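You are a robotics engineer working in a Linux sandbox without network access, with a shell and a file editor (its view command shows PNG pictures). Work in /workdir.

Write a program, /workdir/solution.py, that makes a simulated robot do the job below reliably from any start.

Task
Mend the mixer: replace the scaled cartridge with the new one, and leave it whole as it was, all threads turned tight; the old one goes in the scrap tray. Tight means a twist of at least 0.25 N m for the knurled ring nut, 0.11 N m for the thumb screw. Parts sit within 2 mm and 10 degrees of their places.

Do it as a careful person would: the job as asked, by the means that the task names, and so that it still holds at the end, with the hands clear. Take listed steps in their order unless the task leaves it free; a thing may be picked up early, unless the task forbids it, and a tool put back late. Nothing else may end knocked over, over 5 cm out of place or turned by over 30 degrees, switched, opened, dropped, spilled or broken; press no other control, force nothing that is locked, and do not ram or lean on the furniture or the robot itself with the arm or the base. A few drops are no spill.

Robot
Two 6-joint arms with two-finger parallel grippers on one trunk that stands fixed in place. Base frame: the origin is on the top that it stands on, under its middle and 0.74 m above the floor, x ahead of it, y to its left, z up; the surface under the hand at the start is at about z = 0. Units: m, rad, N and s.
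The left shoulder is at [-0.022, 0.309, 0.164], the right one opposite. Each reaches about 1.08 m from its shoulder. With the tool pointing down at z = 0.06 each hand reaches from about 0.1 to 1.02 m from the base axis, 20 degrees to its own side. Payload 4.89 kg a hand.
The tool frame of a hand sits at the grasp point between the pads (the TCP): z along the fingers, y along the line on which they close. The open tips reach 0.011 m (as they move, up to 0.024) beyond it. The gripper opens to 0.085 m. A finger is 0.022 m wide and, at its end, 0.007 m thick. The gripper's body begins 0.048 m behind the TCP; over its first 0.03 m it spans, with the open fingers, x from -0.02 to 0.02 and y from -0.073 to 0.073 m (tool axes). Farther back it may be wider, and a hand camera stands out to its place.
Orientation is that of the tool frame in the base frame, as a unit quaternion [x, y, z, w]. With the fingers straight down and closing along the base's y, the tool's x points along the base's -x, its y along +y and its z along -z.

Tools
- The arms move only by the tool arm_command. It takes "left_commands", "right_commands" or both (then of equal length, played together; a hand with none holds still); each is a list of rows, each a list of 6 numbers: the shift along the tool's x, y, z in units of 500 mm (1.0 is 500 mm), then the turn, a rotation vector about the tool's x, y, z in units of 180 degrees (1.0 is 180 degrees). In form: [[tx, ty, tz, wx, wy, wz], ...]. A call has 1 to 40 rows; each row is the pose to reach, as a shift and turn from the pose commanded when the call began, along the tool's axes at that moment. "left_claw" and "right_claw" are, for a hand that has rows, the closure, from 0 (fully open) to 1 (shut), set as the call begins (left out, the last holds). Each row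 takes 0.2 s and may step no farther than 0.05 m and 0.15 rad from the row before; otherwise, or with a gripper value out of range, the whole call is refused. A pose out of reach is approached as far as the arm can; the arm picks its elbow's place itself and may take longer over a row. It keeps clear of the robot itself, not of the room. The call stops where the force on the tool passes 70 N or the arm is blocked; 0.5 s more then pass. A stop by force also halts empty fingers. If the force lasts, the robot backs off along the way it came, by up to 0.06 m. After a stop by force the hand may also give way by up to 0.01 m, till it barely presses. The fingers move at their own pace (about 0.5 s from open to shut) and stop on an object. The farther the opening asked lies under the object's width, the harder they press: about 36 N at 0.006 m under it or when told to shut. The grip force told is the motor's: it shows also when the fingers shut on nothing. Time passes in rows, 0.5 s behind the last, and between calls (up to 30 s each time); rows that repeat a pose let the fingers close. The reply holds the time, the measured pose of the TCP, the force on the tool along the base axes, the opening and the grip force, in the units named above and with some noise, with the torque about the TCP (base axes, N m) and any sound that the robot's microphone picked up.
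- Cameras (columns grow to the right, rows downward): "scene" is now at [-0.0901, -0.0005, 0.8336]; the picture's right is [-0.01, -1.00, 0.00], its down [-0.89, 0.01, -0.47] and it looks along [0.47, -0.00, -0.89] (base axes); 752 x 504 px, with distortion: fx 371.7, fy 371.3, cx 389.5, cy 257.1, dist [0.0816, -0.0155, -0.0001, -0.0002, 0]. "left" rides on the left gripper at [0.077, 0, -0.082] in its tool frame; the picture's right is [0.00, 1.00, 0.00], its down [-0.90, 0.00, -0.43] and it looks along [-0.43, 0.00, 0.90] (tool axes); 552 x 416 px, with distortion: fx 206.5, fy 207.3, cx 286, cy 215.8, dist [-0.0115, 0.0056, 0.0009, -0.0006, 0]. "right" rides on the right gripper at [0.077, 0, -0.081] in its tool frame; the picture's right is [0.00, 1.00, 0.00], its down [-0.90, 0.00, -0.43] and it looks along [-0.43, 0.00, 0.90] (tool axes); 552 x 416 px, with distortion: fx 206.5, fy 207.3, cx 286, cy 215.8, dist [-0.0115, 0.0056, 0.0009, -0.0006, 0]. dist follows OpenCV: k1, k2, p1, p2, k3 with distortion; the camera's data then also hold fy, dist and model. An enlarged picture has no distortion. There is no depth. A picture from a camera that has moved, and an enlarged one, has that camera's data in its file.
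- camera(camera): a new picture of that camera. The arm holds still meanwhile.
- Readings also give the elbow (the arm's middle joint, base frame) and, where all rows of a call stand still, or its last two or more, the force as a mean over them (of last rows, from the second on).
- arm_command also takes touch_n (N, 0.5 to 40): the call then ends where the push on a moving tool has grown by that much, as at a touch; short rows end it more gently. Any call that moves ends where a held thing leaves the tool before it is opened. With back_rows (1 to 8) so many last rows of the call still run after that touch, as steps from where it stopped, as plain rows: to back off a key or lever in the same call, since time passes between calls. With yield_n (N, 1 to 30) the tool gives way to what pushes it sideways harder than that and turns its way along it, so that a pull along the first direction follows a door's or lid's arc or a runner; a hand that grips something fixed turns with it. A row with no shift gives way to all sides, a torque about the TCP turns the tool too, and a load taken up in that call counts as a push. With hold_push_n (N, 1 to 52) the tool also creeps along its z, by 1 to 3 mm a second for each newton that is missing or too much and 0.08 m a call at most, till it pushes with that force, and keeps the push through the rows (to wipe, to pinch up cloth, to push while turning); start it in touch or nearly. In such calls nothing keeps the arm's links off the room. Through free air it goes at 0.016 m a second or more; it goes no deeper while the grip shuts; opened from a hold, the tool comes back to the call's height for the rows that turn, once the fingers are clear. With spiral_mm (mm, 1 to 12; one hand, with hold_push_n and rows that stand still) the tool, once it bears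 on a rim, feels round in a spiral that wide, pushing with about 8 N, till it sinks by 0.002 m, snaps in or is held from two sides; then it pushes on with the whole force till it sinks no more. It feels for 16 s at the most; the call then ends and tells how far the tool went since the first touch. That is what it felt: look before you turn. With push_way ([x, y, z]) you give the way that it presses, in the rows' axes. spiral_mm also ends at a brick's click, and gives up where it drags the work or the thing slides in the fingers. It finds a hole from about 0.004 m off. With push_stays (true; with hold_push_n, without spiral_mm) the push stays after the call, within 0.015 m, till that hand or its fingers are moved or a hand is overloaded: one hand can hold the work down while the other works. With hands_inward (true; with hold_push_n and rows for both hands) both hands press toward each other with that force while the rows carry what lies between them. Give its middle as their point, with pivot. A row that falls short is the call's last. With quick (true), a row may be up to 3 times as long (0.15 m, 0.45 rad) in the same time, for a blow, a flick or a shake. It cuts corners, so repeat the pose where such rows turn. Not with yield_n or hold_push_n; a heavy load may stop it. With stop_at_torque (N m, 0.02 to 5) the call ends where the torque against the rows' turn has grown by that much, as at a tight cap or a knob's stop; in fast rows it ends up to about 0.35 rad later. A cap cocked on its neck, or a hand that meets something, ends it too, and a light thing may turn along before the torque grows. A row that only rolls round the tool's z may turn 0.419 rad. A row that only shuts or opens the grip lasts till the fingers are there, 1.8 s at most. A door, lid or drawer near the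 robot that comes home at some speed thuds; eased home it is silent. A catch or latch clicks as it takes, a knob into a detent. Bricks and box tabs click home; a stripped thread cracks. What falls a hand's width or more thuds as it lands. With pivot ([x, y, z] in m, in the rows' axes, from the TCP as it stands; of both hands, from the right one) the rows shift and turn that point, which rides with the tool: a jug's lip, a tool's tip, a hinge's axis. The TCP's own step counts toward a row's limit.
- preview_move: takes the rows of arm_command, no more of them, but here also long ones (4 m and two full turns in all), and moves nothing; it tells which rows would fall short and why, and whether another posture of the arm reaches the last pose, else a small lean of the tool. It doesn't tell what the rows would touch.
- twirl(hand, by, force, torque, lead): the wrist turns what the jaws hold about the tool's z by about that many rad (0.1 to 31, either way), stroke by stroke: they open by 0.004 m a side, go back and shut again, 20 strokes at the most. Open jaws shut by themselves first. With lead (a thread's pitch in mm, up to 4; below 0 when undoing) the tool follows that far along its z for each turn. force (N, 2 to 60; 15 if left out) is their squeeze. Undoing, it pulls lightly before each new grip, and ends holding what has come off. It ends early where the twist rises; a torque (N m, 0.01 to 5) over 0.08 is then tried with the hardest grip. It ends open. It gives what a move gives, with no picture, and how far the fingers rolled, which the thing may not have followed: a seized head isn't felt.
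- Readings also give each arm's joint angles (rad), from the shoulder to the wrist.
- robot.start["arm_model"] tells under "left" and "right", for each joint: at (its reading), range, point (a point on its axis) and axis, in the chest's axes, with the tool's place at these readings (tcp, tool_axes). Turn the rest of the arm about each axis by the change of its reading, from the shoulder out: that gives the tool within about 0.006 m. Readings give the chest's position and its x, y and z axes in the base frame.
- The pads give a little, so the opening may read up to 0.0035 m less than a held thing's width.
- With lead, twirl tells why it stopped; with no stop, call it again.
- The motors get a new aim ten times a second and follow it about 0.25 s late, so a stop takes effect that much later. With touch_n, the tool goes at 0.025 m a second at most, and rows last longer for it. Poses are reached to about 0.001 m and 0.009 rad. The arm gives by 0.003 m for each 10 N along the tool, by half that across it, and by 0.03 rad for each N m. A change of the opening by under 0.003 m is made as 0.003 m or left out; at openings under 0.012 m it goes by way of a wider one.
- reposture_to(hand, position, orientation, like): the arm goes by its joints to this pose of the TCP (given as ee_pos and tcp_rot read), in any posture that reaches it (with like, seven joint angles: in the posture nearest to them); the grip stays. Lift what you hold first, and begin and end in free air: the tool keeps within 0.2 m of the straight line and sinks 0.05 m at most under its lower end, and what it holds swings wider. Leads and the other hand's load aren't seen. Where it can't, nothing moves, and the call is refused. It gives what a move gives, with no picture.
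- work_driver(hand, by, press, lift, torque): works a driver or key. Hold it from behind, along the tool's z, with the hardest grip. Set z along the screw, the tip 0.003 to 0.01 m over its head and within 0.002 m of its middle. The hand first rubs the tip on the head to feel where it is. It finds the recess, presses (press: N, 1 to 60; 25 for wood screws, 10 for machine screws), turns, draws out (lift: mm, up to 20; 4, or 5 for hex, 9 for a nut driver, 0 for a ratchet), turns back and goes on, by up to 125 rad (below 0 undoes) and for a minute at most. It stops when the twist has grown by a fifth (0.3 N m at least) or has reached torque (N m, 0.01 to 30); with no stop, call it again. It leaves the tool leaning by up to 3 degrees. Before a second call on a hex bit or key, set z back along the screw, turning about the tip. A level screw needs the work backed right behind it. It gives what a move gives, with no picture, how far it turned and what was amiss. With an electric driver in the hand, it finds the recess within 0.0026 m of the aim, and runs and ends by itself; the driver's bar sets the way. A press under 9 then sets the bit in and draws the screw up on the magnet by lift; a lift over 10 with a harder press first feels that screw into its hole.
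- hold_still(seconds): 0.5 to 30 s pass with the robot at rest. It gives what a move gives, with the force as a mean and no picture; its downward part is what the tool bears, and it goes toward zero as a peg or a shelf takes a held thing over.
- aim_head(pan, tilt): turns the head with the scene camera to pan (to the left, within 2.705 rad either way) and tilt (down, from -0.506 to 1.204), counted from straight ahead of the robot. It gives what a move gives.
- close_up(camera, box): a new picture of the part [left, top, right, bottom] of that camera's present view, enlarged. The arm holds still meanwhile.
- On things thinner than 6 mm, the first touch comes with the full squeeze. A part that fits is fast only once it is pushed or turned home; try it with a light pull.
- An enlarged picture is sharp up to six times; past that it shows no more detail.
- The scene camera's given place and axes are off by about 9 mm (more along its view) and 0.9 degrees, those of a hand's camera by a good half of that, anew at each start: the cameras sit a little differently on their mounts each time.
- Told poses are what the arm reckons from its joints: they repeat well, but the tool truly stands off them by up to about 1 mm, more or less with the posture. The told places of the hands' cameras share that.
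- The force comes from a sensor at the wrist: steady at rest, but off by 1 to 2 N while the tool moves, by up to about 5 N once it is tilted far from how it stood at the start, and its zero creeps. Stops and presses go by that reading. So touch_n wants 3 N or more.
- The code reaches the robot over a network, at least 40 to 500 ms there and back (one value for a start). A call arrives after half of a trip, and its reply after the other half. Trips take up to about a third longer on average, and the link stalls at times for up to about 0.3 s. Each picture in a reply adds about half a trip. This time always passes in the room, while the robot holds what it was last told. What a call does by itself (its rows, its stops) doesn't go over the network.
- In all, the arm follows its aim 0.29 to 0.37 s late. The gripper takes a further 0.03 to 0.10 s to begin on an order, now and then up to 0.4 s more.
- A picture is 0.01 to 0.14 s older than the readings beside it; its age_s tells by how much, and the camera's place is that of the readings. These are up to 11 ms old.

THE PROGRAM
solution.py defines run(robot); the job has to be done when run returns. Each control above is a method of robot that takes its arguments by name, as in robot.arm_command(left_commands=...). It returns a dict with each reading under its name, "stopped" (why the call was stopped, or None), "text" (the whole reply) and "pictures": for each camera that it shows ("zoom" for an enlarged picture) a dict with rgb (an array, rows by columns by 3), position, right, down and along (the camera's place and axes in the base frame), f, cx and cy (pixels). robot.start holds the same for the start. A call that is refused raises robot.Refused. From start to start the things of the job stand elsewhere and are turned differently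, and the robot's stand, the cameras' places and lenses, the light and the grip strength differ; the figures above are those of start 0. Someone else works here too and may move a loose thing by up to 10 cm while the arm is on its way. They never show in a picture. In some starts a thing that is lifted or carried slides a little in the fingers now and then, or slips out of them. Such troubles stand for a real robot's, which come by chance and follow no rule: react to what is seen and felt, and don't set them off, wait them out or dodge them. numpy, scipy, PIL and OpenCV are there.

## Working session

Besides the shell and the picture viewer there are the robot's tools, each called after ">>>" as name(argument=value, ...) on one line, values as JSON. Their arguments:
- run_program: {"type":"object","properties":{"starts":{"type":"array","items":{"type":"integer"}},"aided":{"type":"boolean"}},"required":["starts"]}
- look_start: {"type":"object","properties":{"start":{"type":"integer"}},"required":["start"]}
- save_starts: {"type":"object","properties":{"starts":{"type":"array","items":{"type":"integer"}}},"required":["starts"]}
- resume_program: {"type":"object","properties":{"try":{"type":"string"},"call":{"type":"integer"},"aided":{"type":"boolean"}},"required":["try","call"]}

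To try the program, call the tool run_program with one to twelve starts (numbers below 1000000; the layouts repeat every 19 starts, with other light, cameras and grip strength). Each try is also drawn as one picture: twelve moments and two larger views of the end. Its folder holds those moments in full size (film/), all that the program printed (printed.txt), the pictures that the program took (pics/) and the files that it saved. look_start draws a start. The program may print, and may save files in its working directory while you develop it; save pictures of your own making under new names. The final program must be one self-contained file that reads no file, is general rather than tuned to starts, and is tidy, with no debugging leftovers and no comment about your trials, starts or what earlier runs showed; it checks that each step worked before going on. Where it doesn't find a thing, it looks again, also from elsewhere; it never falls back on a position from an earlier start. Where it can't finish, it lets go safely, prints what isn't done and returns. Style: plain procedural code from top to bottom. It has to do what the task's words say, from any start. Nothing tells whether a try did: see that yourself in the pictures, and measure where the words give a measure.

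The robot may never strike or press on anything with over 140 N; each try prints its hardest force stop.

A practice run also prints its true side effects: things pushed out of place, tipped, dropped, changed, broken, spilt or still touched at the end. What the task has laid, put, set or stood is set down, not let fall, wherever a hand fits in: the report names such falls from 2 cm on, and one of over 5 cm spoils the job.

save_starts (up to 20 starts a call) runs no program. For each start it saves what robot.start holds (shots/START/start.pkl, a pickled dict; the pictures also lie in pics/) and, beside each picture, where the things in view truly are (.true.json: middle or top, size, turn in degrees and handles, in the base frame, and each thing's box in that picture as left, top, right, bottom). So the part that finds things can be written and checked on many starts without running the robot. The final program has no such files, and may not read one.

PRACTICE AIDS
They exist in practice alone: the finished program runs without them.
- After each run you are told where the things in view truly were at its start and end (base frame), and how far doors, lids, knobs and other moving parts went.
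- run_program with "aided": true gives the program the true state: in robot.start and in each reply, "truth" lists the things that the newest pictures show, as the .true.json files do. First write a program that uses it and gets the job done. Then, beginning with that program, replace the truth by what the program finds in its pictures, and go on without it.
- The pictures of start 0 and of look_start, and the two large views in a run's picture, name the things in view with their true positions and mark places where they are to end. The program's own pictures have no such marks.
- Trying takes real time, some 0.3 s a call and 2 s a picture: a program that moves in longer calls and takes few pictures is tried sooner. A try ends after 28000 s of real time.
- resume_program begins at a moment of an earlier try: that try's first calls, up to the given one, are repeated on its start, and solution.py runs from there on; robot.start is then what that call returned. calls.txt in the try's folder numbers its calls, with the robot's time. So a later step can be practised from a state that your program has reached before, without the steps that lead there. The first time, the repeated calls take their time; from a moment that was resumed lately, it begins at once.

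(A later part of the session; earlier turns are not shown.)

```bash
cd /workdir && cat src/c_motion.py src/d_finding.py
```

```text
# ---------------------------------------------------------------- the arms
# A stand is a downward tool pose about an arm's base: heading, reach, height and yaw.

SIDE = {'left': 1.0, 'right': -1.0}
OFFSET = 0.1345  # how far the tool passes beside the arm's first axis
PARKED = {'left': (0.5, 0.45, 0.4, 0.5), 'right': (-2.5, 0.5, 0.4, -2.5)}
STILL = [0.0] * 6
STROKE = 5.6


def call(control, **arguments):
    reply = getattr(state['robot'], control)(**arguments)
    if 'left_ee_pos' in reply:
        state['reading'] = reply
    return reply


def read(hand, what):
    return np.array(state['reading'][f'{hand}_{what}'], float)


def tool(hand):
    T = frame(*read(hand, 'ee_pos'))
    T[:3, :3] = Rotation.from_quat(read(hand, 'tcp_rot')).as_matrix()
    return T


def stand_at(hand, place, yaw=None):
    away = np.asarray(place[:2]) - state['bases'][hand]
    radius = max(np.linalg.norm(away), OFFSET)
    heading = math.atan2(away[1], away[0]) + SIDE[hand] * math.asin(OFFSET / radius)
    return np.array([heading, math.sqrt(radius ** 2 - OFFSET ** 2), place[2], heading if yaw is None else near(yaw, heading)])


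def stand_now(hand):
    joints = read(hand, 'joint angles')
    return np.r_[stand_at(hand, read(hand, 'ee_pos'))[:3], near(yaw_of(tool(hand)), SIDE[hand] * (joints[6] - joints[0]))]


def stand_frame(hand, stand):
    heading, reach, z, yaw = stand
    return frame(*state['bases'][hand], z, heading) @ frame(reach, -SIDE[hand] * OFFSET, 0, yaw - heading) @ FLIP


def arm_balls(hand, T, opening):
    """Balls that cover the fingers, the gripper, its camera and the wrist, with the tool at T."""
    half = opening / 2
    fingers = [(0, side * y, z, radius) for side in (-1, 1)
               for y, z, radius in ((half + 0.003, 0.012, 0.012), (half + 0.006, -0.008, 0.013), (half + 0.014, -0.032, 0.018), (0.05, -0.064, 0.024))]
    gripper = np.array(fingers + [(0, 0, -0.09, 0.04), (0, 0, -0.14, 0.045), (0, 0, -0.2, 0.045), (0.077, 0, -0.09, 0.035)])
    wrist = np.array([(0, 0, 0, 0.05), (-0.1, 0, 0, 0.05), (-0.1, 0.07, 0, 0.05), (-0.1, 0.14, 0, 0.05), (-0.2, 0.13, 0.03, 0.05), (-0.3, 0.13, 0.06, 0.055)])
    joint = frame(*carry(T, (0, 0, -0.242)), stand_at(hand, T[:3, 3])[0])
    return np.r_[np.c_[carry(T, gripper[:, :3]), gripper[:, 3]], np.c_[carry(joint, wrist[:, :3] * (1, SIDE[hand], 1)), wrist[:, 3]]]


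def order(hand, rows, opening=None, **options):
    """One arm command. Raises a Setback where the arm runs into something or loses what it holds."""
    options[hand + '_commands'] = [[float(value) for value in row] for row in rows]
    if opening is not None:
        options[hand + '_claw'] = 1 - opening / 0.085
    stopped = call('arm_command', **options)['stopped'] or ''
    if state['held'] and state['held']['hand'] == hand and not holds(hand, state['held']['name']):
        name = let_go()
        raise Setback(f'the {name} slipped out of the fingers')
    if stopped and 'asked' not in stopped and 'spiral_mm' not in options:
        raise Setback(stopped)
    return bool(stopped)


def holds(hand, name):
    return -0.004 < read(hand, 'width') - THINGS[name]['width'] < 0.003


def let_go():
    """Notes that the held part has left the hand, and where."""
    held, state['held'] = state['held'], None
    where[held['name']] = tool(held['hand']) @ held['grasp']
    return held['name']


def jaws(hand, opening):
    order(hand, [STILL] * 2, opening)


def play(hand, frames, opening=None, **options):
    """Leads the tool through these frames. Tells whether a touch ended it."""
    while frames:
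        rows = []
        for T in np.linalg.inv(tool(hand)) @ np.array(frames[:40]):
            rows.append(np.r_[T[:3, 3] / 0.5, Rotation.from_matrix(T[:3, :3]).as_rotvec() / math.pi])
            if np.linalg.norm(rows[-1][3:]) > 0.94:
                break
        if order(hand, rows, opening, **options):
            return True
        frames = frames[len(rows):]
    return False


def straight(start, end, step):
    shift, turn = end[:3, 3] - start[:3, 3], Rotation.from_matrix(end[:3, :3] @ start[:3, :3].T).as_rotvec()
    count = max(1, math.ceil(np.linalg.norm(shift) / step), math.ceil(np.linalg.norm(turn) / 0.12))
    frames = [frame(*(start[:3, 3] + shift * k / count)) for k in range(1, count + 1)]
    for k, T in enumerate(frames, 1):
        T[:3, :3] = Rotation.from_rotvec(turn * k / count).as_matrix() @ start[:3, :3]
    return frames


def arc(hand, start, end):
    turn, out, up, roll = np.abs(end - start)
    count = math.ceil(max(math.hypot(turn * max(start[1], end[1]), out + turn * OFFSET, up) / 0.042, roll / 0.14) - 0.05)
    return [stand_frame(hand, start + (end - start) * k / count) for k in range(1, count + 1)]


def travel(hand, end, opening=None):
    """Goes up as far as needed to pass over everything, round the arm's base and down to a stand."""
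    start, held = stand_now(hand), state['held']
    end = np.array(end, float)
    for z in np.arange(max(start[2], end[2]), 0.6, 0.015):
        over = [np.r_[stand[:2], z, stand[3]] for stand in (start, end)]
        across = [stand_frame(hand, over[0])] + arc(hand, *over)
        balls = [arm_balls(hand, T, max(read(hand, 'width'), opening or 0)) for T in across]
        balls += [sole(held['name'], T @ held['grasp']) for T in across if held and held['hand'] == hand]
        short = np.linalg.norm(across[-1][:2, 3] - across[0][:2, 3]) < 0.03
        if room(np.vstack(balls)) > (0.004 if short else 0.025):
            break
    goal = stand_frame(hand, end)
    play(hand, straight(tool(hand), across[0], 0.04) + across[1:] + arc(hand, over[1], end) + [goal], opening)
    if np.linalg.norm(read(hand, 'ee_pos') - goal[:3, 3]) > 0.005:
        raise Setback(f'the {hand} hand cannot reach where it should go')


def in_reach(hand, end):
    start, back = stand_now(hand), np.linalg.inv(tool(hand))
    stands = [np.r_[stand[:2], 0.33, stand[3]] for stand in np.linspace(start, end, 5)] + [end]
    rows = [[*map(float, (back @ stand_frame(hand, stand))[:3, 3] / 0.5), 0.0, 0.0, float(start[3] - stand[3]) / math.pi] for stand in stands]
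    return 'every row is in reach' in call('preview_move', **{hand + '_commands': rows})['text']


def lower(hand, goal, gentle=0.0, beyond=0.0):
    """Feels its way down to the frame goal, slowly over the last part. Returns how far over it the tool ended."""
    start = tool(hand)
    height = start[2, 3] - goal[2, 3]
    top, slow, end = frame(z=max(height - 0.004, gentle)) @ goal, frame(z=gentle) @ goal, frame(z=-beyond) @ goal
    frames = straight(start, top, 0.004) + straight(top, slow, 0.005) + straight(slow, end, 0.0015)
    play(hand, frames, touch_n=4)
    return read(hand, 'ee_pos')[2] - goal[2, 3]


def rows_for(rise, roll, count):
    return [[0, 0, -rise * k / count / 0.5, 0, 0, roll * k / count / math.pi] for k in range(1, count + 1)]


def lift(hand, height, opening=None):
    order(hand, rows_for(height, 0, math.ceil(height / 0.012)), opening)


def bring_to_centre(hand):
    """Shuts the jaws on a part of the mixer, and lets the hand follow its pull until it bears no more sideways."""
    before = tool(hand)
    jaws(hand, 0)
    pull = (np.linalg.inv(before) @ tool(hand))[1, 3]
    if abs(pull) > 0.0006:
        order(hand, [[0, pull / 0.5, 0, 0, 0, 0]] * 2)


# ---------------------------------------------------------------- finding things

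def begin(robot):
    state.update(robot=robot, reading=robot.start, held=None, bases={}, cameras={}, fixes={}, table={}, aligned=set())
    where.clear()
    for hand in SIDE:
        state['bases'][hand] = np.array(robot.start['arm_model'][hand]['point'][0][:2])
        state['fixes'][hand] = np.zeros(6)
        pic = robot.start['pictures'][hand]
        state['cameras'][hand] = pic, np.linalg.inv(tool(hand)) @ camera_frame(pic)


def picture(camera):
    pic = corrected(call('camera', camera=camera)['pictures'][camera], state['fixes'].get(camera, np.zeros(6)))
    if camera not in state['table']:
        pixels = project(pic, np.insert(grid((0.25, 0), 0.25, 0.02), 2, 0, 1))
        state['table'][camera] = np.median(pick_pixels(pic['rgb'], pixels[inside(pic, pixels)]), 0) + 4
    return dict(pic, table=state['table'][camera])


def close_up(hand, point, half):
    """An enlarged picture of what lies within half of a point."""
    pic, mount = state['cameras'][hand]
    T = tool(hand) @ mount
    pic = corrected(dict(pic, right=T[:3, 0], down=T[:3, 1], along=T[:3, 2], position=T[:3, 3]), state['fixes'][hand])
    size = np.array(pic['rgb'].shape[1::-1])
    span = size * np.clip(half / pixel_size(pic, point) / size[1], 0.09, 0.5)
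    middle = np.clip(project(pic, point), span, size - span)
    box = [int(value) for value in np.r_[middle - span, middle + span]]
    return dict(corrected(call('close_up', camera=hand, box=box)['pictures']['zoom'], state['fixes'][hand]), table=state['table'][hand])


def mixer_shape():
    """The outline and the blocks of the mixer as it now stands, in its own frame."""
    top = [name for name in ('lever', 'thumb screw') if name not in where or on_mixer(name)] if 'shroud' not in where or on_mixer('lever') else []
    edges = [THINGS['mixer']['edges']] + [moved(frame(z=THINGS[name]['seat']), THINGS[name]['edges']) for name in top]
    return np.vstack(edges), THINGS['mixer']['blocks'] + [box + THINGS[name]['seat'] * UP for name in top for box in THINGS[name]['blocks'][::2]]


def align_camera(hand):
    """Looks at the mixer from four sides, which tells both how the hand's camera sits and where the mixer stands."""
    edges, blocks = mixer_shape()
    T = where['mixer']
    travel(hand, stand_at(hand, T[:3, 3] + 0.34 * UP) + (0, 0, 0, 2.4), 0.085)
    score, T = search(picture(hand), edges, 0, grid(T[:2, 3], 0.06, 0.006), 0.006, yaw_of(T) + np.radians([-8, 0, 8]))
    if score < 0.2:
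        raise Setback('the mixer is not where it seemed to be')
    pics, places = [], []
    for turn in (2.4, 0.8, -0.8, -2.4):
        travel(hand, stand_at(hand, T[:3, 3] + 0.275 * UP) + (0, 0, 0, turn))
        pics.append(close_up(hand, T[:3, 3] + 0.16 * UP, 0.085))
        places.append(search(pics[-1], edges, 0, grid(T[:2, 3], 0.021, 0.003), 0.003, [yaw_of(T)])[1][:2, 3])
    T = frame(*np.mean(places, 0), 0, yaw_of(T))
    shown = [edges[unhidden(pic, moved(T, edges), T, blocks)] for pic in pics]
    q, share = fit(lambda q: [(corrected(pic, q[:6]), moved(frame(q[6], q[7], 0, q[8]), part)) for pic, part in zip(pics, shown)],
                   [0] * 6 + [*T[:2, 3], yaw_of(T)], [0.004, 0.004, 0.01, 0.01, 0.01, 0.01, 0.01, 0.01, 0.05], (0.008, 0.005, 0.003, 0.002, 0.001, 0.001))
    if share < 0.35:
        raise Setback('the pictures of the mixer do not agree')
    state['fixes'][hand] = state['fixes'][hand] + q[:6]
    state['aligned'].add(hand)
    return frame(q[6], q[7], 0, q[8])


def spot(pic, name, places, step, avoid=()):
    """Looks for a loose thing standing at one of these places, and notes where it is."""
    thing = THINGS[name]
    middles = np.c_[places, np.full(len(places), 0.5 * thing['blocks'][0][1, 2])]
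    pixels = project(pic, middles)
    likely = inside(pic, pixels) & unhidden(pic, middles, where['leaflet'], THINGS['leaflet']['blocks'])
    if 'colour' in thing:
        width = 3 + 2 * int(0.014 / np.median(pixel_size(pic, middles)))
        likely &= pick_pixels(cv2.dilate(coloured(pic, thing['colour']).astype(np.uint8), np.ones((width, width))), pixels) > 0
    for place in avoid:
        likely &= np.linalg.norm(places - place, axis=1) > 0.025
    if not likely.any():
        return False
    score, T = search(pic, thing['edges'], 0, places[likely], step, np.arange(thing['turns']) * 2 * math.pi / thing['turns'])
    if score > 0.25:
        where[name] = T
    return score > 0.25


def table_places(step):
    return np.stack(np.meshgrid(np.arange(-0.1, 0.75, step), np.arange(-0.7, 0.7, step)), -1).reshape(-1, 2)


def seek(name, avoid=()):
    """Looks for a loose thing: round where it was, then with the head, then with the hand from several places."""
    last = where.pop(name, None)
    if last is not None:
        stand = stand_at('left', last[:3, 3])
        travel('left', (stand[0], np.clip(stand[1], 0.3, 0.7), 0.3, stand[0]))
        if spot(picture('left'), name, grid(last[:2, 3], 0.14, 0.005), 0.005, avoid):
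            return
    travel('left', PARKED['left'])
    if spot(picture('scene'), name, table_places(0.006), 0.006, avoid):
        return
    for heading, reach in ((0.0, 0.4), (-0.6, 0.35), (-0.6, 0.6), (-0.95, 0.72), (-1.25, 0.6)):
        travel('left', (heading, reach, 0.36, heading))
        if spot(picture('left'), name, table_places(0.006), 0.006, avoid):
            return
    raise Setback(f'the {name} is nowhere to be seen')


def survey():
    where.clear()
    for hand in ('right', 'left'):
        travel(hand, PARKED[hand])
    call('aim_head', pan=0.0, tilt=1.15)
    pic = state['overview'] = picture('scene')
    places = table_places(0.012)
    ahead = places[(places[:, 0] > 0.08) & (abs(places[:, 1]) < 0.5)]
    score, rough = search(pic, mixer_shape()[0], 0, ahead, 0.012, np.arange(24) * math.pi / 12)
    card_score, card = search(pic, THINGS['leaflet']['edges'], 0, table_places(0.02), 0.02, np.radians(np.arange(-48, 49, 8)))
    if min(score, card_score) < 0.2:
        raise Setback('the mixer and its leaflet are not to be seen')
    where.update({'mixer': rough, 'leaflet': card})
    where.update({name: seat(name) for name in ('thumb screw', 'lever', 'shroud', 'ring nut', 'old cartridge')})
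    loose = ['scrap tray', 'new cartridge']
    for name in loose:
        spot(pic, name, table_places(0.006), 0.006)
    mixer = align_camera('left')
    for name in where:
        where[name] = mixer @ frame(z=THINGS[name].get('seat', 0)) if name == 'mixer' or on_mixer(name) else frame(*(mixer - rough)[:3, 3]) @ where[name]
    for name in loose:
        if name not in where and not spot(picture('left'), name, table_places(0.006), 0.006):
            seek(name)


def turned_to_arrow(pic, T):
    """Of the four ways that a cartridge's square stem allows, the one in which its red arrow points along x."""
    arrow = np.array([(x, y * (0.0125 - x), 0.062) for x in np.linspace(0.0062, 0.0105, 5) for y in np.linspace(-0.55, 0.55, 5)])
    red, ways, scores = coloured(pic, 'red'), [T @ frame(yaw=k * math.pi / 2) for k in range(4)], []
    for way in ways:
        points = carry(way, arrow)
        points = points[unhidden(pic, points + 0.003 * UP, way, [column(0.007, 0.066, 0.087)])]
        scores.append(2 * pick_pixels(red, project(pic, points)).sum() - len(points))
    return ways[int(np.argmax(scores))]


def measure(hand, name):
    """Measures a part that stands on the table near where it is thought to be. Tells whether it is there."""
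    thing, T = THINGS[name], where[name]
    pic = close_up(hand, carry(T, thing['edges'][:, :3].mean(0)), 0.07)
    yaws = np.radians(np.arange(0, 90, 10)) if 'cartridge' in name else yaw_of(T) + np.radians([-10, 0, 10] if name == 'lever' else [0])
    T = search(pic, thing['edges'], 0, grid(T[:2, 3], 0.027, 0.003), 0.003, yaws)[1]
    q, share = fit(lambda q: [(pic, moved(T @ frame(*q), thing['edges']))], [0] * 4, [0.003, 0.003, 0.0003, 0.1], (0.002, 0.001, 0.0007))
    if share > 0.35:
        where[name] = turned_to_arrow(pic, T @ frame(*q)) if 'cartridge' in name else T @ frame(*q)
    return share > 0.35


def measure_on_mixer(hand, name):
    """The frame of the topmost part in that of its seat, or None if it is not seen there."""
    edges, T = THINGS[name]['edges'], seat(name)
    pic = close_up(hand, carry(T, edges[:, :3].mean(0)), 0.06 if name == 'lever' else 0.045)
    rise = sweep(pic, edges, [frame(z=T[2, 3] + z, yaw=yaw_of(T)) for z in np.arange(-0.002, 0.012, 0.001)], T[None, :2, 3], 0.0015)[0][1][2, 3] - T[2, 3]
    q, share = fit(lambda q: [(pic, moved(T @ frame(*q), edges))], [0, 0, rise, 0, 0, 0], [0.0004, 0.0004, 0.003, 0.05, 0.01, 0.01], (0.002, 0.001, 0.0007))
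    if share < 0.3:
        return None
    return np.linalg.inv(T) @ turned_to_arrow(pic, T @ frame(*q)) if 'cartridge' in name else frame(*q)


def measure_in_hand():
    """Measures how the held part lies in the jaws: it may have slid along the pads or turned between them."""
    held = state['held']
    edges, T = THINGS[held['name']]['edges'], tool(held['hand'])
    pic = close_up(held['hand'], carry(T @ held['grasp'], edges[:, :3].mean(0)), 0.06 if held['name'] == 'lever' else 0.05)
    pads = frame(z=0.01)

    def lying(q):
        return T @ pads @ frame(*q[:3], 0, q[3]) @ np.linalg.inv(pads) @ held['grasp'] @ frame(yaw=q[4])

    trials = [(x, 0, z, pitch, 0) for x in np.arange(-0.009, 0.01, 0.0015) for z in np.arange(-0.006, 0.01, 0.003) for pitch in np.arange(-0.3, 0.31, 0.1)]
    poses = [lying(trial) for trial in trials]
    best = sweep(pic, edges[::2], poses, np.zeros((1, 2)), 0.002)[0][1]
    guess = trials[int(np.argmin([abs(pose - best).sum() for pose in poses]))]
    leeway = [0.003, 0.0003, 0.003, 0.1, 0.1 if 'cartridge' in held['name'] else 1e-4]
    q, share = max((fit(lambda q: [(pic, moved(lying(q), edges))], start, leeway, (0.002, 0.0015, 0.001, 0.0007)) for start in ([0] * 5, guess)), key=lambda r: r[1])
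    if share > 0.3:
        held['grasp'] = np.linalg.inv(T) @ lying(q)
    return share > 0.3
```

```bash
cd /workdir && cat src/e_job.py; cat dev/trace.py dev/util.py dev/t6.py
```

```text
# ---------------------------------------------------------------- taking and setting down

def grasp_stand(hand, name, T, turns=None, check=True):
    """The stand with most room round the arm in which the hand grasps a part at T, or None."""
    thing, now, options = THINGS[name], stand_now(hand), []
    if turns is None:
        turns = (0, math.pi) if name == 'lever' else now[3] - yaw_of(T) + np.arange(24) * math.pi / 12
    for turn in turns:
        stand = stand_at(hand, T[:3, 3] + thing['grasp'] * UP, yaw_of(T) + turn)
        seated = stand_at('left', where['mixer'][:3, 3], yaw_of(where['mixer']) + turn)
        gap = room(arm_balls(hand, stand_frame(hand, stand), thing['opening']), [name, 'thumb screw'])
        if gap > 0.008 and abs(stand[3] - stand[0]) < 2.85 and (name not in ('lever', 'new cartridge') or abs(seated[3] - seated[0]) < 2.8):
            options.append((min(gap, 0.04) - 0.003 * abs(stand[3] - stand[0] - now[3] + now[0]), tuple(stand)))
    for _, stand in sorted(options, reverse=True)[:12:2 if len(options) > 6 else 1]:
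        if not check or in_reach(hand, np.array(stand)):
            return np.array(stand)
    return None


def grasp(hand, name, goal):
    """Lowers the open hand round a part and shuts it."""
    if lower(hand, goal) > 0.003:
        lift(hand, 0.03)
        raise Setback(f'the fingers met something on the way to the {name}')
    if on_mixer(name):
        bring_to_centre(hand)
    else:
        jaws(hand, 0)
    if not holds(hand, name):
        jaws(hand, THINGS[name]['opening'])
        lift(hand, 0.04)
        raise Setback(f'the fingers did not get the {name}')


def note_held(hand, name):
    relative = np.linalg.inv(tool(hand)) @ where.pop(name)
    relative[1, 3] = 0
    state['held'] = {'hand': hand, 'name': name, 'grasp': relative}


def take_from_table(hand, name):
    """Picks a part off the table. Tells whether this hand could get at it."""
    thing, avoid, measured = THINGS[name], [], False
    for _ in range(10):
        if name not in where:
            seek(name, avoid)
        stand = grasp_stand(hand, name, where[name])
        if stand is None:
            return False
        goal = stand_frame(hand, stand)
        if measured and np.linalg.norm(goal[:2, 3] - read(hand, 'ee_pos')[:2]) < 0.005 and abs(stand[3] - stand_now(hand)[3]) < 0.1:
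            grasp(hand, name, goal)
            note_held(hand, name)
            lift(hand, 0.025)
            return True
        travel(hand, stand + (0, 0, 0.045, 0), thing['opening'])
        measured = measure(hand, name)
        if not measured:
            avoid.append(where[name][:2, 3])
            if hand == 'right':
                travel(hand, PARKED[hand])
            seek(name, avoid)
    raise Setback(f'the {name} could not be measured')


def over(hand, goal, height):
    """Carries the held part over the frame goal, and returns the tool frame that would put it there."""
    T = goal @ np.linalg.inv(state['held']['grasp'])
    travel(hand, stand_at(hand, T[:3, 3] + height * UP, yaw_of(T)))
    measure_in_hand()
    return goal @ np.linalg.inv(state['held']['grasp'])


def release(hand, name, T):
    state['held'] = None
    where[name] = T
    jaws(hand, THINGS[name]['opening'])


def set_down(hand, name, goal):
    height = lower(hand, over(hand, goal, 0.045), 0.005, 0.006)
    if height > 0.006:
        lift(hand, 0.04)
        raise Setback(f'something is in the way of the {name}')
    release(hand, name, goal)
    lift(hand, 0.045)


def free_place(hand, name):
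    """A frame on the bare table, near the mixer, where a part can be set down and taken up again."""
    turn = yaw_of(np.linalg.inv(state['held']['grasp']) @ FLIP)
    pic, places = state['overview'], table_places(0.03)
    bare = coloured(pic, 'table')
    for place in places[np.argsort(np.linalg.norm(places - where['mixer'][:2, 3], axis=1))]:
        if not all(0.3 < np.linalg.norm(place - state['bases'][side]) < 0.7 for side in {hand, 'left'}):
            continue
        for twist in (0, -math.pi / 2, math.pi / 2):
            T = frame(*place, 0, stand_at(hand, (*place, 0))[0] + twist - turn)
            feet = sole(name, T)
            pixels = project(pic, (feet[:, None, :3] + circle(0.04, 0, count=8)[:, :3]).reshape(-1, 3))
            if room(feet) > 0.075 and (inside(pic, pixels) & pick_pixels(bare, pixels)).mean() > 0.95:
                above = frame(z=THINGS[name]['grasp'], yaw=turn) @ FLIP
                if min(room(arm_balls(side, T @ above, 0.085)) for side in {hand, 'left'}) > 0.035 and grasp_stand(hand, name, T, [turn]) is not None:
                    return T
    raise Setback(f'there is no free place for the {name}')


def pick_up(name):
    """Takes a part from the table into the left hand. The right hand brings nearer what the left cannot get at."""
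    if take_from_table('left', name):
        return
    travel('left', PARKED['left'])
    if 'right' not in state['aligned']:
        align_camera('right')
    if take_from_table('right', name):
        set_down('right', name, free_place('right', name))
    travel('right', PARKED['right'])
    if not take_from_table('left', name):
        raise Setback(f'neither hand can get at the {name}')


# ---------------------------------------------------------------- work on the mixer

def stand_over(name, turn, rise=0.0):
    """The stand in which the left hand grasps a part on the mixer, with the wrist turned so far from its middle."""
    return stand_at('left', seat(name)[:3, 3] + (THINGS[name]['grasp'] + rise) * UP) + (0, 0, 0, turn)


def look_at_mixer(name, turn=None):
    """Looks at the topmost part from just over it."""
    now = stand_now('left')
    stand = stand_over(name, np.clip(now[3] - now[0], -2.8, 2.8) if turn is None else turn)
    travel('left', (*stand[:2], max(stand[2] + 0.03, 0.232), stand[3]), THINGS[name]['opening'])
    return measure_on_mixer('left', name)


def feel_axis():
    """Grips the thumb screw two ways, which draws the hand onto the mixer's axis."""
    ways, levels = [], []
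    for turn in (-STROKE / 2 + math.pi / 2, -STROKE / 2):
        stand = stand_over('thumb screw', turn)
        if ways:
            order('left', rows_for(0, math.pi / 2, 4))
        else:
            travel('left', stand + (0, 0, 0.03, 0), THINGS['thumb screw']['opening'])
        grasp('left', 'thumb screw', stand_frame('left', stand))
        ways.append(tool('left')[:2, 1])
        levels.append(ways[-1] @ read('left', 'ee_pos')[:2])
        jaws('left', THINGS['thumb screw']['opening'])
    shift = frame(*(np.linalg.solve(ways, levels) - where['mixer'][:2, 3]))
    if np.linalg.norm(shift[:3, 3]) > 0.004:
        raise Setback('the thumb screw is not where it was seen')
    where.update({name: shift @ T for name, T in where.items() if name == 'mixer' or on_mixer(name)})


def regrip(name, roll):
    jaws('left', THINGS[name]['opening'])
    order('left', rows_for(0, roll, math.ceil(abs(roll) / 0.41)))


def unscrew(name):
    """Turns a part until a light pull shows it free, and ends holding it."""
    thing, stand = THINGS[name], stand_over(name, -STROKE / 2)
    if np.abs(stand - stand_now('left')).max() > 0.03:
        travel('left', stand + (0, 0, 0.035, 0), thing['opening'])
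    grasp('left', name, stand_frame('left', stand))
    risen = 0.0
    for _ in range(12):
        rise = min(thing['pitch'] * STROKE / (2 * math.pi), thing['thread'] - risen)
        risen += rise
        order('left', rows_for(rise, -STROKE, 14) + rows_for(rise, -STROKE, 1) * 2)
        before = read('left', 'force')[2]
        if risen > 0.7 * thing['thread']:
            order('left', rows_for(0.003, 0, 2) + rows_for(0.003, 0, 1) * 2)
            if before - read('left', 'force')[2] < 3.5 and holds('left', name):
                return
            order('left', rows_for(-0.003, 0, 1))
        regrip(name, STROKE)
        jaws('left', 0)
    raise Setback(f'the {name} does not come off')


def loosen_screw():
    feel_axis()
    unscrew('thumb screw')
    order('left', rows_for(-0.005, 0, 4), touch_n=3)
    jaws('left', THINGS['thumb screw']['opening'])
    lift('left', 0.02)


def take_from_mixer(name):
    thing = THINGS[name]
    if 'pitch' in thing:
        unscrew(name)
        where[name] = frame(z=thing['thread'] + 0.003) @ seat(name)
    else:
        now = stand_now('left')
        turn = np.clip(now[3] - now[0], -2.0, 2.0)
        if name == 'lever':
            turn = near(yaw_of(seat(name)) - stand_over(name, 0)[0], 0, math.pi)
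        stand = stand_over(name, turn)
        travel('left', stand + (0, 0, 0.04, 0), thing['opening'])
        grasp('left', name, stand_frame('left', stand))
    note_held('left', name)
    if name == 'lever':
        del where['thumb screw']
    if order('left', rows_for(0.012, 0, 4), touch_n=40):
        release('left', name, seat(name))
        raise Setback(f'the {name} is stuck')
    lift('left', 0.2 - thing['seat'] if 'cartridge' not in name else 0.05)


def take(name):
    if state['held']:
        return
    if on_mixer(name):
        take_from_mixer(name)
    else:
        pick_up(name)


def take_off(name):
    take(name)
    set_down('left', name, free_place('left', name))


def scrap(name):
    take(name)
    turn = yaw_of(np.linalg.inv(state['held']['grasp']) @ FLIP)
    tray = where.pop('scrap tray')
    places = sorted(((x, y) for x in np.linspace(-0.045, 0.045, 7) for y in (-0.025, 0, 0.025)), key=lambda place: math.hypot(*place))
    for place in places:
        T = tray @ frame(*place, 0.004)
        stand = grasp_stand('left', name, T) if np.linalg.norm(T[:2, 3] - state['bases']['left']) > 0.23 else None
        if stand is not None:
            where['scrap tray'] = tray
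            return set_down('left', name, frame(*T[:3, 3], stand[3] - turn))
    where['scrap tray'] = tray
    raise Setback('the scrap tray is out of reach')


def push(force, rows=None, **options):
    order('left', rows or [STILL] * 6, hold_push_n=force, **options)


def slide_on(name):
    """Lowers the held part onto its seat, or onto the mouth of its thread, and pushes it home."""
    thing, keyed = THINGS[name], name in ('lever', 'new cartridge')
    goal = frame(z=thing.get('thread', 0)) @ seat(name)
    if not keyed:
        turn = yaw_of(np.linalg.inv(state['held']['grasp']) @ FLIP)
        goal = frame(*goal[:3, 3], stand_over(name, STROKE / 2 if 'pitch' in thing else 0)[3] - turn)
    T = over('left', goal, max(0.207 - goal[2, 3], 0.03) if 'cartridge' not in name else thing['entry'] + 0.02)

    def height():
        return read('left', 'ee_pos')[2] - T[2, 3]

    lower('left', T, thing['entry'] - thing.get('thread', 0) + 0.004, 0.002)
    for remedy in ('spiral', 'wiggle', 'spiral', None):
        last = math.inf
        while last - height() > 0.002 and height() > 0.002:
            last = height()
            push(8)
        if height() < 0.0025:
            push(thing['push'])
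            release('left', name, goal)
            return
        if remedy == 'spiral':
            push(8, [STILL] * 2, spiral_mm=4)
        elif remedy == 'wiggle' and keyed:
            push(6, [[0, 0, 0, 0, 0, 0.12 * math.sin(k * math.pi / 10) / math.pi] for k in range(1, 21)])
    lift('left', thing['entry'] - height() + 0.015)
    raise Setback(f'the {name} does not go on')


def screw_down(name):
    """Runs a part down its thread, slowly toward the end, and turns it tight."""
    thing = THINGS[name]
    left = thing['thread']
    stand = stand_over(name, STROKE / 2, left)
    if np.abs(stand - stand_now('left')).max() > 0.03:
        travel('left', stand + (0, 0, 0.03, 0), thing['opening'])
    grasp('left', name, stand_frame('left', stand))
    for _ in range(9):
        sink = thing['pitch'] * STROKE / (2 * math.pi)
        seated = order('left', rows_for(-min(sink, left), STROKE, 14 if left > 1.3 * sink else 28), stop_at_torque=thing['drag'])
        left = max(left - sink, 0)
        if seated:
            break
        regrip(name, -STROKE)
        jaws('left', 0)
    jaws('left', thing['opening'])
    now = stand_now('left')
    if now[3] - now[0] < -0.8:
        order('left', rows_for(0, -2.0, 5))
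    for twist in thing['twists']:
        if 'rose to the torque' in (call('twirl', hand='left', by=1.5, force=30, torque=twist, lead=thing['pitch'] * 1000)['stopped'] or ''):
            return jaws('left', thing['opening'])
    raise Setback(f'the {name} does not get tight')


def check_seated(name):
    T = look_at_mixer(name)
    if T is None or abs(T[2, 3]) > 0.0018 or (name in ('lever', 'new cartridge') and abs(yaw_of(T)) > 0.1):
        raise Setback(f'the {name} does not sit as it should')


def put_on(name):
    take(name)
    slide_on(name)
    if 'pitch' in THINGS[name]:
        screw_down(name)
    where[name] = seat(name)
    check_seated(name)


def tighten_screw():
    where['thumb screw'] = seat('thumb screw')
    screw_down('thumb screw')
    check_seated('thumb screw')


# ---------------------------------------------------------------- the job

STEPS = [
    ('find the mixer, the scrap tray and the new cartridge', survey, ()),
    ('undo the thumb screw', loosen_screw, ()),
    ('take off the lever', take_off, ('lever',)),
    ('take off the shroud', take_off, ('shroud',)),
    ('take off the ring nut', take_off, ('ring nut',)),
    ('put the old cartridge in the scrap tray', scrap, ('old cartridge',)),
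    ('fit the new cartridge', put_on, ('new cartridge',)),
    ('fit the ring nut and turn it tight', put_on, ('ring nut',)),
    ('fit the shroud', put_on, ('shroud',)),
    ('fit the lever', put_on, ('lever',)),
    ('turn the thumb screw tight', tighten_screw, ())]


def run(robot):
    begin(robot)
    for done, (words, step, arguments) in enumerate(STEPS):
        try:
            step(*arguments)
        except (Setback, robot.Refused) as reason:
            print(f'Could not {words}: {reason}.')
            return
    travel('left', PARKED['left'])
    print('The mixer is mended.')


# ---- dev tracing
import pickle as _pk, time as _tm, functools as _ft
np.set_printoptions(precision=4, suppress=True, linewidth=200)
_LOG = []
def _say(*a):
    _LOG.append(' '.join(str(x) for x in a))
def _flush():
    open('trace.txt', 'w').write('\n'.join(_LOG) + '\n')
    _pk.dump(_DATA, open('data.pkl', 'wb'))
_DATA = []
_call = call
_N = [0]
_STD = ('time', 'left_', 'right_', 'chest', 'head pan')
def call(control, **a):
    r = _call(control, **a); _N[0] += 1
    hand = a.get('hand') or ('right' if 'right_commands' in a else 'left')
    opt = {k: (len(v) if k.endswith('commands') else round(v, 3) if isinstance(v, float) else v) for k, v in a.items()}
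    opt = ' '.join(f"{k.replace('left_', '').replace('right_', 'R').replace('commands', 'n')}={v}" for k, v in opt.items())
    if 'left_ee_pos' in r:
        T = tool(hand)
        ex = ' | '.join(l for l in r['text'].split('\n') if l and not l.startswith(_STD) and l != r['stopped'])
        _say(f"  #{_N[0]} t={r['time']} {control[:3]} {opt} p={np.round(T[:3,3]*1000,1)} y={math.degrees(yaw_of(T)):.1f} F={r[hand+'_force']} Tz={r[hand+'_wrist_torque'][2]} w={r[hand+'_width']} g={r[hand+'_grip_force']}", (r['stopped'] or '')[:150], ex[:250])
    elif control == 'preview_move':
        _say(f"  #{_N[0]} preview", r['text'][:150])
    else:
        tr = {t['name']: (t.get('centre') or t.get('top'), t['yaw'], t.get('tilt'), t.get('foot_top_z')) for t in r.get('truth', []) if t['name'] != 'leaflet'}
        _say(f"  #{_N[0]} {control} {opt}", tr or '')
        _DATA.append(dict(n=_N[0], where={k: v.copy() for k, v in where.items()}, held=dict(state['held']) if state['held'] else None, fixes=dict(state['fixes']), tools={h: tool(h) for h in SIDE}, camera=a['camera'], truth=r.get('truth'), caller=_STACK[-1] if _STACK else None))
    return r
def _fmt(x):
    if isinstance(x, np.ndarray) and x.shape == (4, 4):
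        return f"<{np.round(x[:3,3]*1000,1)} yaw {math.degrees(yaw_of(x)):.1f} tilt {math.degrees(math.acos(min(1,abs(x[2,2])))):.1f}>"
    if isinstance(x, tuple): return '(' + ', '.join(_fmt(v) for v in x) + ')'
    if isinstance(x, float): return f'{x:.4f}'
    if isinstance(x, dict): return '{..}'
    if isinstance(x, np.ndarray) and x.size > 12: return '[..]'
    return str(x)
_STACK = []
def _wrap(name, args=True):
    f = globals()[name]
    @_ft.wraps(f)
    def g(*a, **k):
        if args: _say(name, *[_fmt(x) for x in a if isinstance(x, str)])
        _STACK.append((name,) + tuple(x for x in a if isinstance(x, str)))
        try:
            r = f(*a, **k)
        except Setback as e:
            _say('  SETBACK in', name, e); raise
        finally:
            _STACK.pop()
        extra = ''
        if name in ('measure', 'spot') and a[1] in where: extra = _fmt(where[a[1]])
        if name == 'measure_in_hand': extra = _fmt(state['held']['grasp']) + ' world ' + _fmt(tool(state['held']['hand']) @ state['held']['grasp'])
        if name == 'feel_axis': extra = _fmt(where['mixer'])
        if r is not None or extra: _say('   ->', name, _fmt(r), extra)
        return r
    globals()[name] = g
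for _n in 'align_camera spot seek measure measure_on_mixer measure_in_hand take_from_table set_down free_place feel_axis unscrew take_from_mixer slide_on screw_down check_seated'.split(): _wrap(_n)
for _n in 'fit search'.split(): _wrap(_n, False)
_run = run
def run(robot):
    try:
        _run(robot)
    finally:
        _flush()
        print('calls', _N[0], 'time', state['reading']['time'])
import json,glob,cv2,numpy as np,sys
def load(f):
    p=json.load(open(f[:-4]+'.json'))
    for k in ('position','right','down','along','dist'):
        if k in p: p[k]=np.array(p[k],float)
    p['rgb']=cv2.imread(f)[:,:,::-1].copy(); p['file']=f
    return p
def pics(run,kind='*'):
    d=sorted(glob.glob(f'/workdir/runs/{run}*'))[0]
    return [load(f) for f in sorted(glob.glob(f'{d}/pics/*_{kind}.png'))]
def pic(run,n):
    d=sorted(glob.glob(f'/workdir/runs/{run}*'))[0]
    return load(glob.glob(f'{d}/pics/{n:03d}_*.png')[0])
def tile(ims,cols,out='/workdir/m1.png',size=None):
    if size: ims=[cv2.resize(i,size,interpolation=cv2.INTER_AREA) for i in ims]
    ims=list(ims)
    while len(ims)%cols: ims.append(ims[0]*0)
    cv2.imwrite(out,np.vstack([np.hstack(ims[i:i+cols]) for i in range(0,len(ims),cols)])[:,:,::-1])
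sys.path.insert(0,'/workdir')
def draw(p,outline,scale=1,col=(0,255,0),im=None):
    from lib import project,facing
    if im is None: im=cv2.resize(p['rgb'],None,fx=scale,fy=scale,interpolation=cv2.INTER_CUBIC)
    for u,v in project(p,outline[facing(p,outline),:3]):
        if abs(u)<5000 and abs(v)<5000: cv2.circle(im,(int(round(((u+.5)*scale-.5)*16)),int(round(((v+.5)*scale-.5)*16))),16,col,-1,cv2.LINE_AA,4)
    return im
import pickle
def recs(run):
    """pictures of a traced run, corrected, with the trace's records"""
    from lib import corrected
    d=sorted(glob.glob(f'/workdir/runs/{run}*'))[0]
    D=pickle.load(open(d+'/data.pkl','rb'))
    F=[f for f in sorted(glob.glob(d+'/pics/*.png')) if not f.split('/')[-1].startswith('000')]
    assert len(F)==len(D),(len(F),len(D))
    for r,f in zip(D,F):
        p=load(f); r['raw']=p; r['pic']=corrected(p,r['fixes'].get(r['camera'],np.zeros(6)))
        r['true']={t['name']:t for t in r['truth'] or []}
    return Dcat: dev/t6.py: No such file or directory
```

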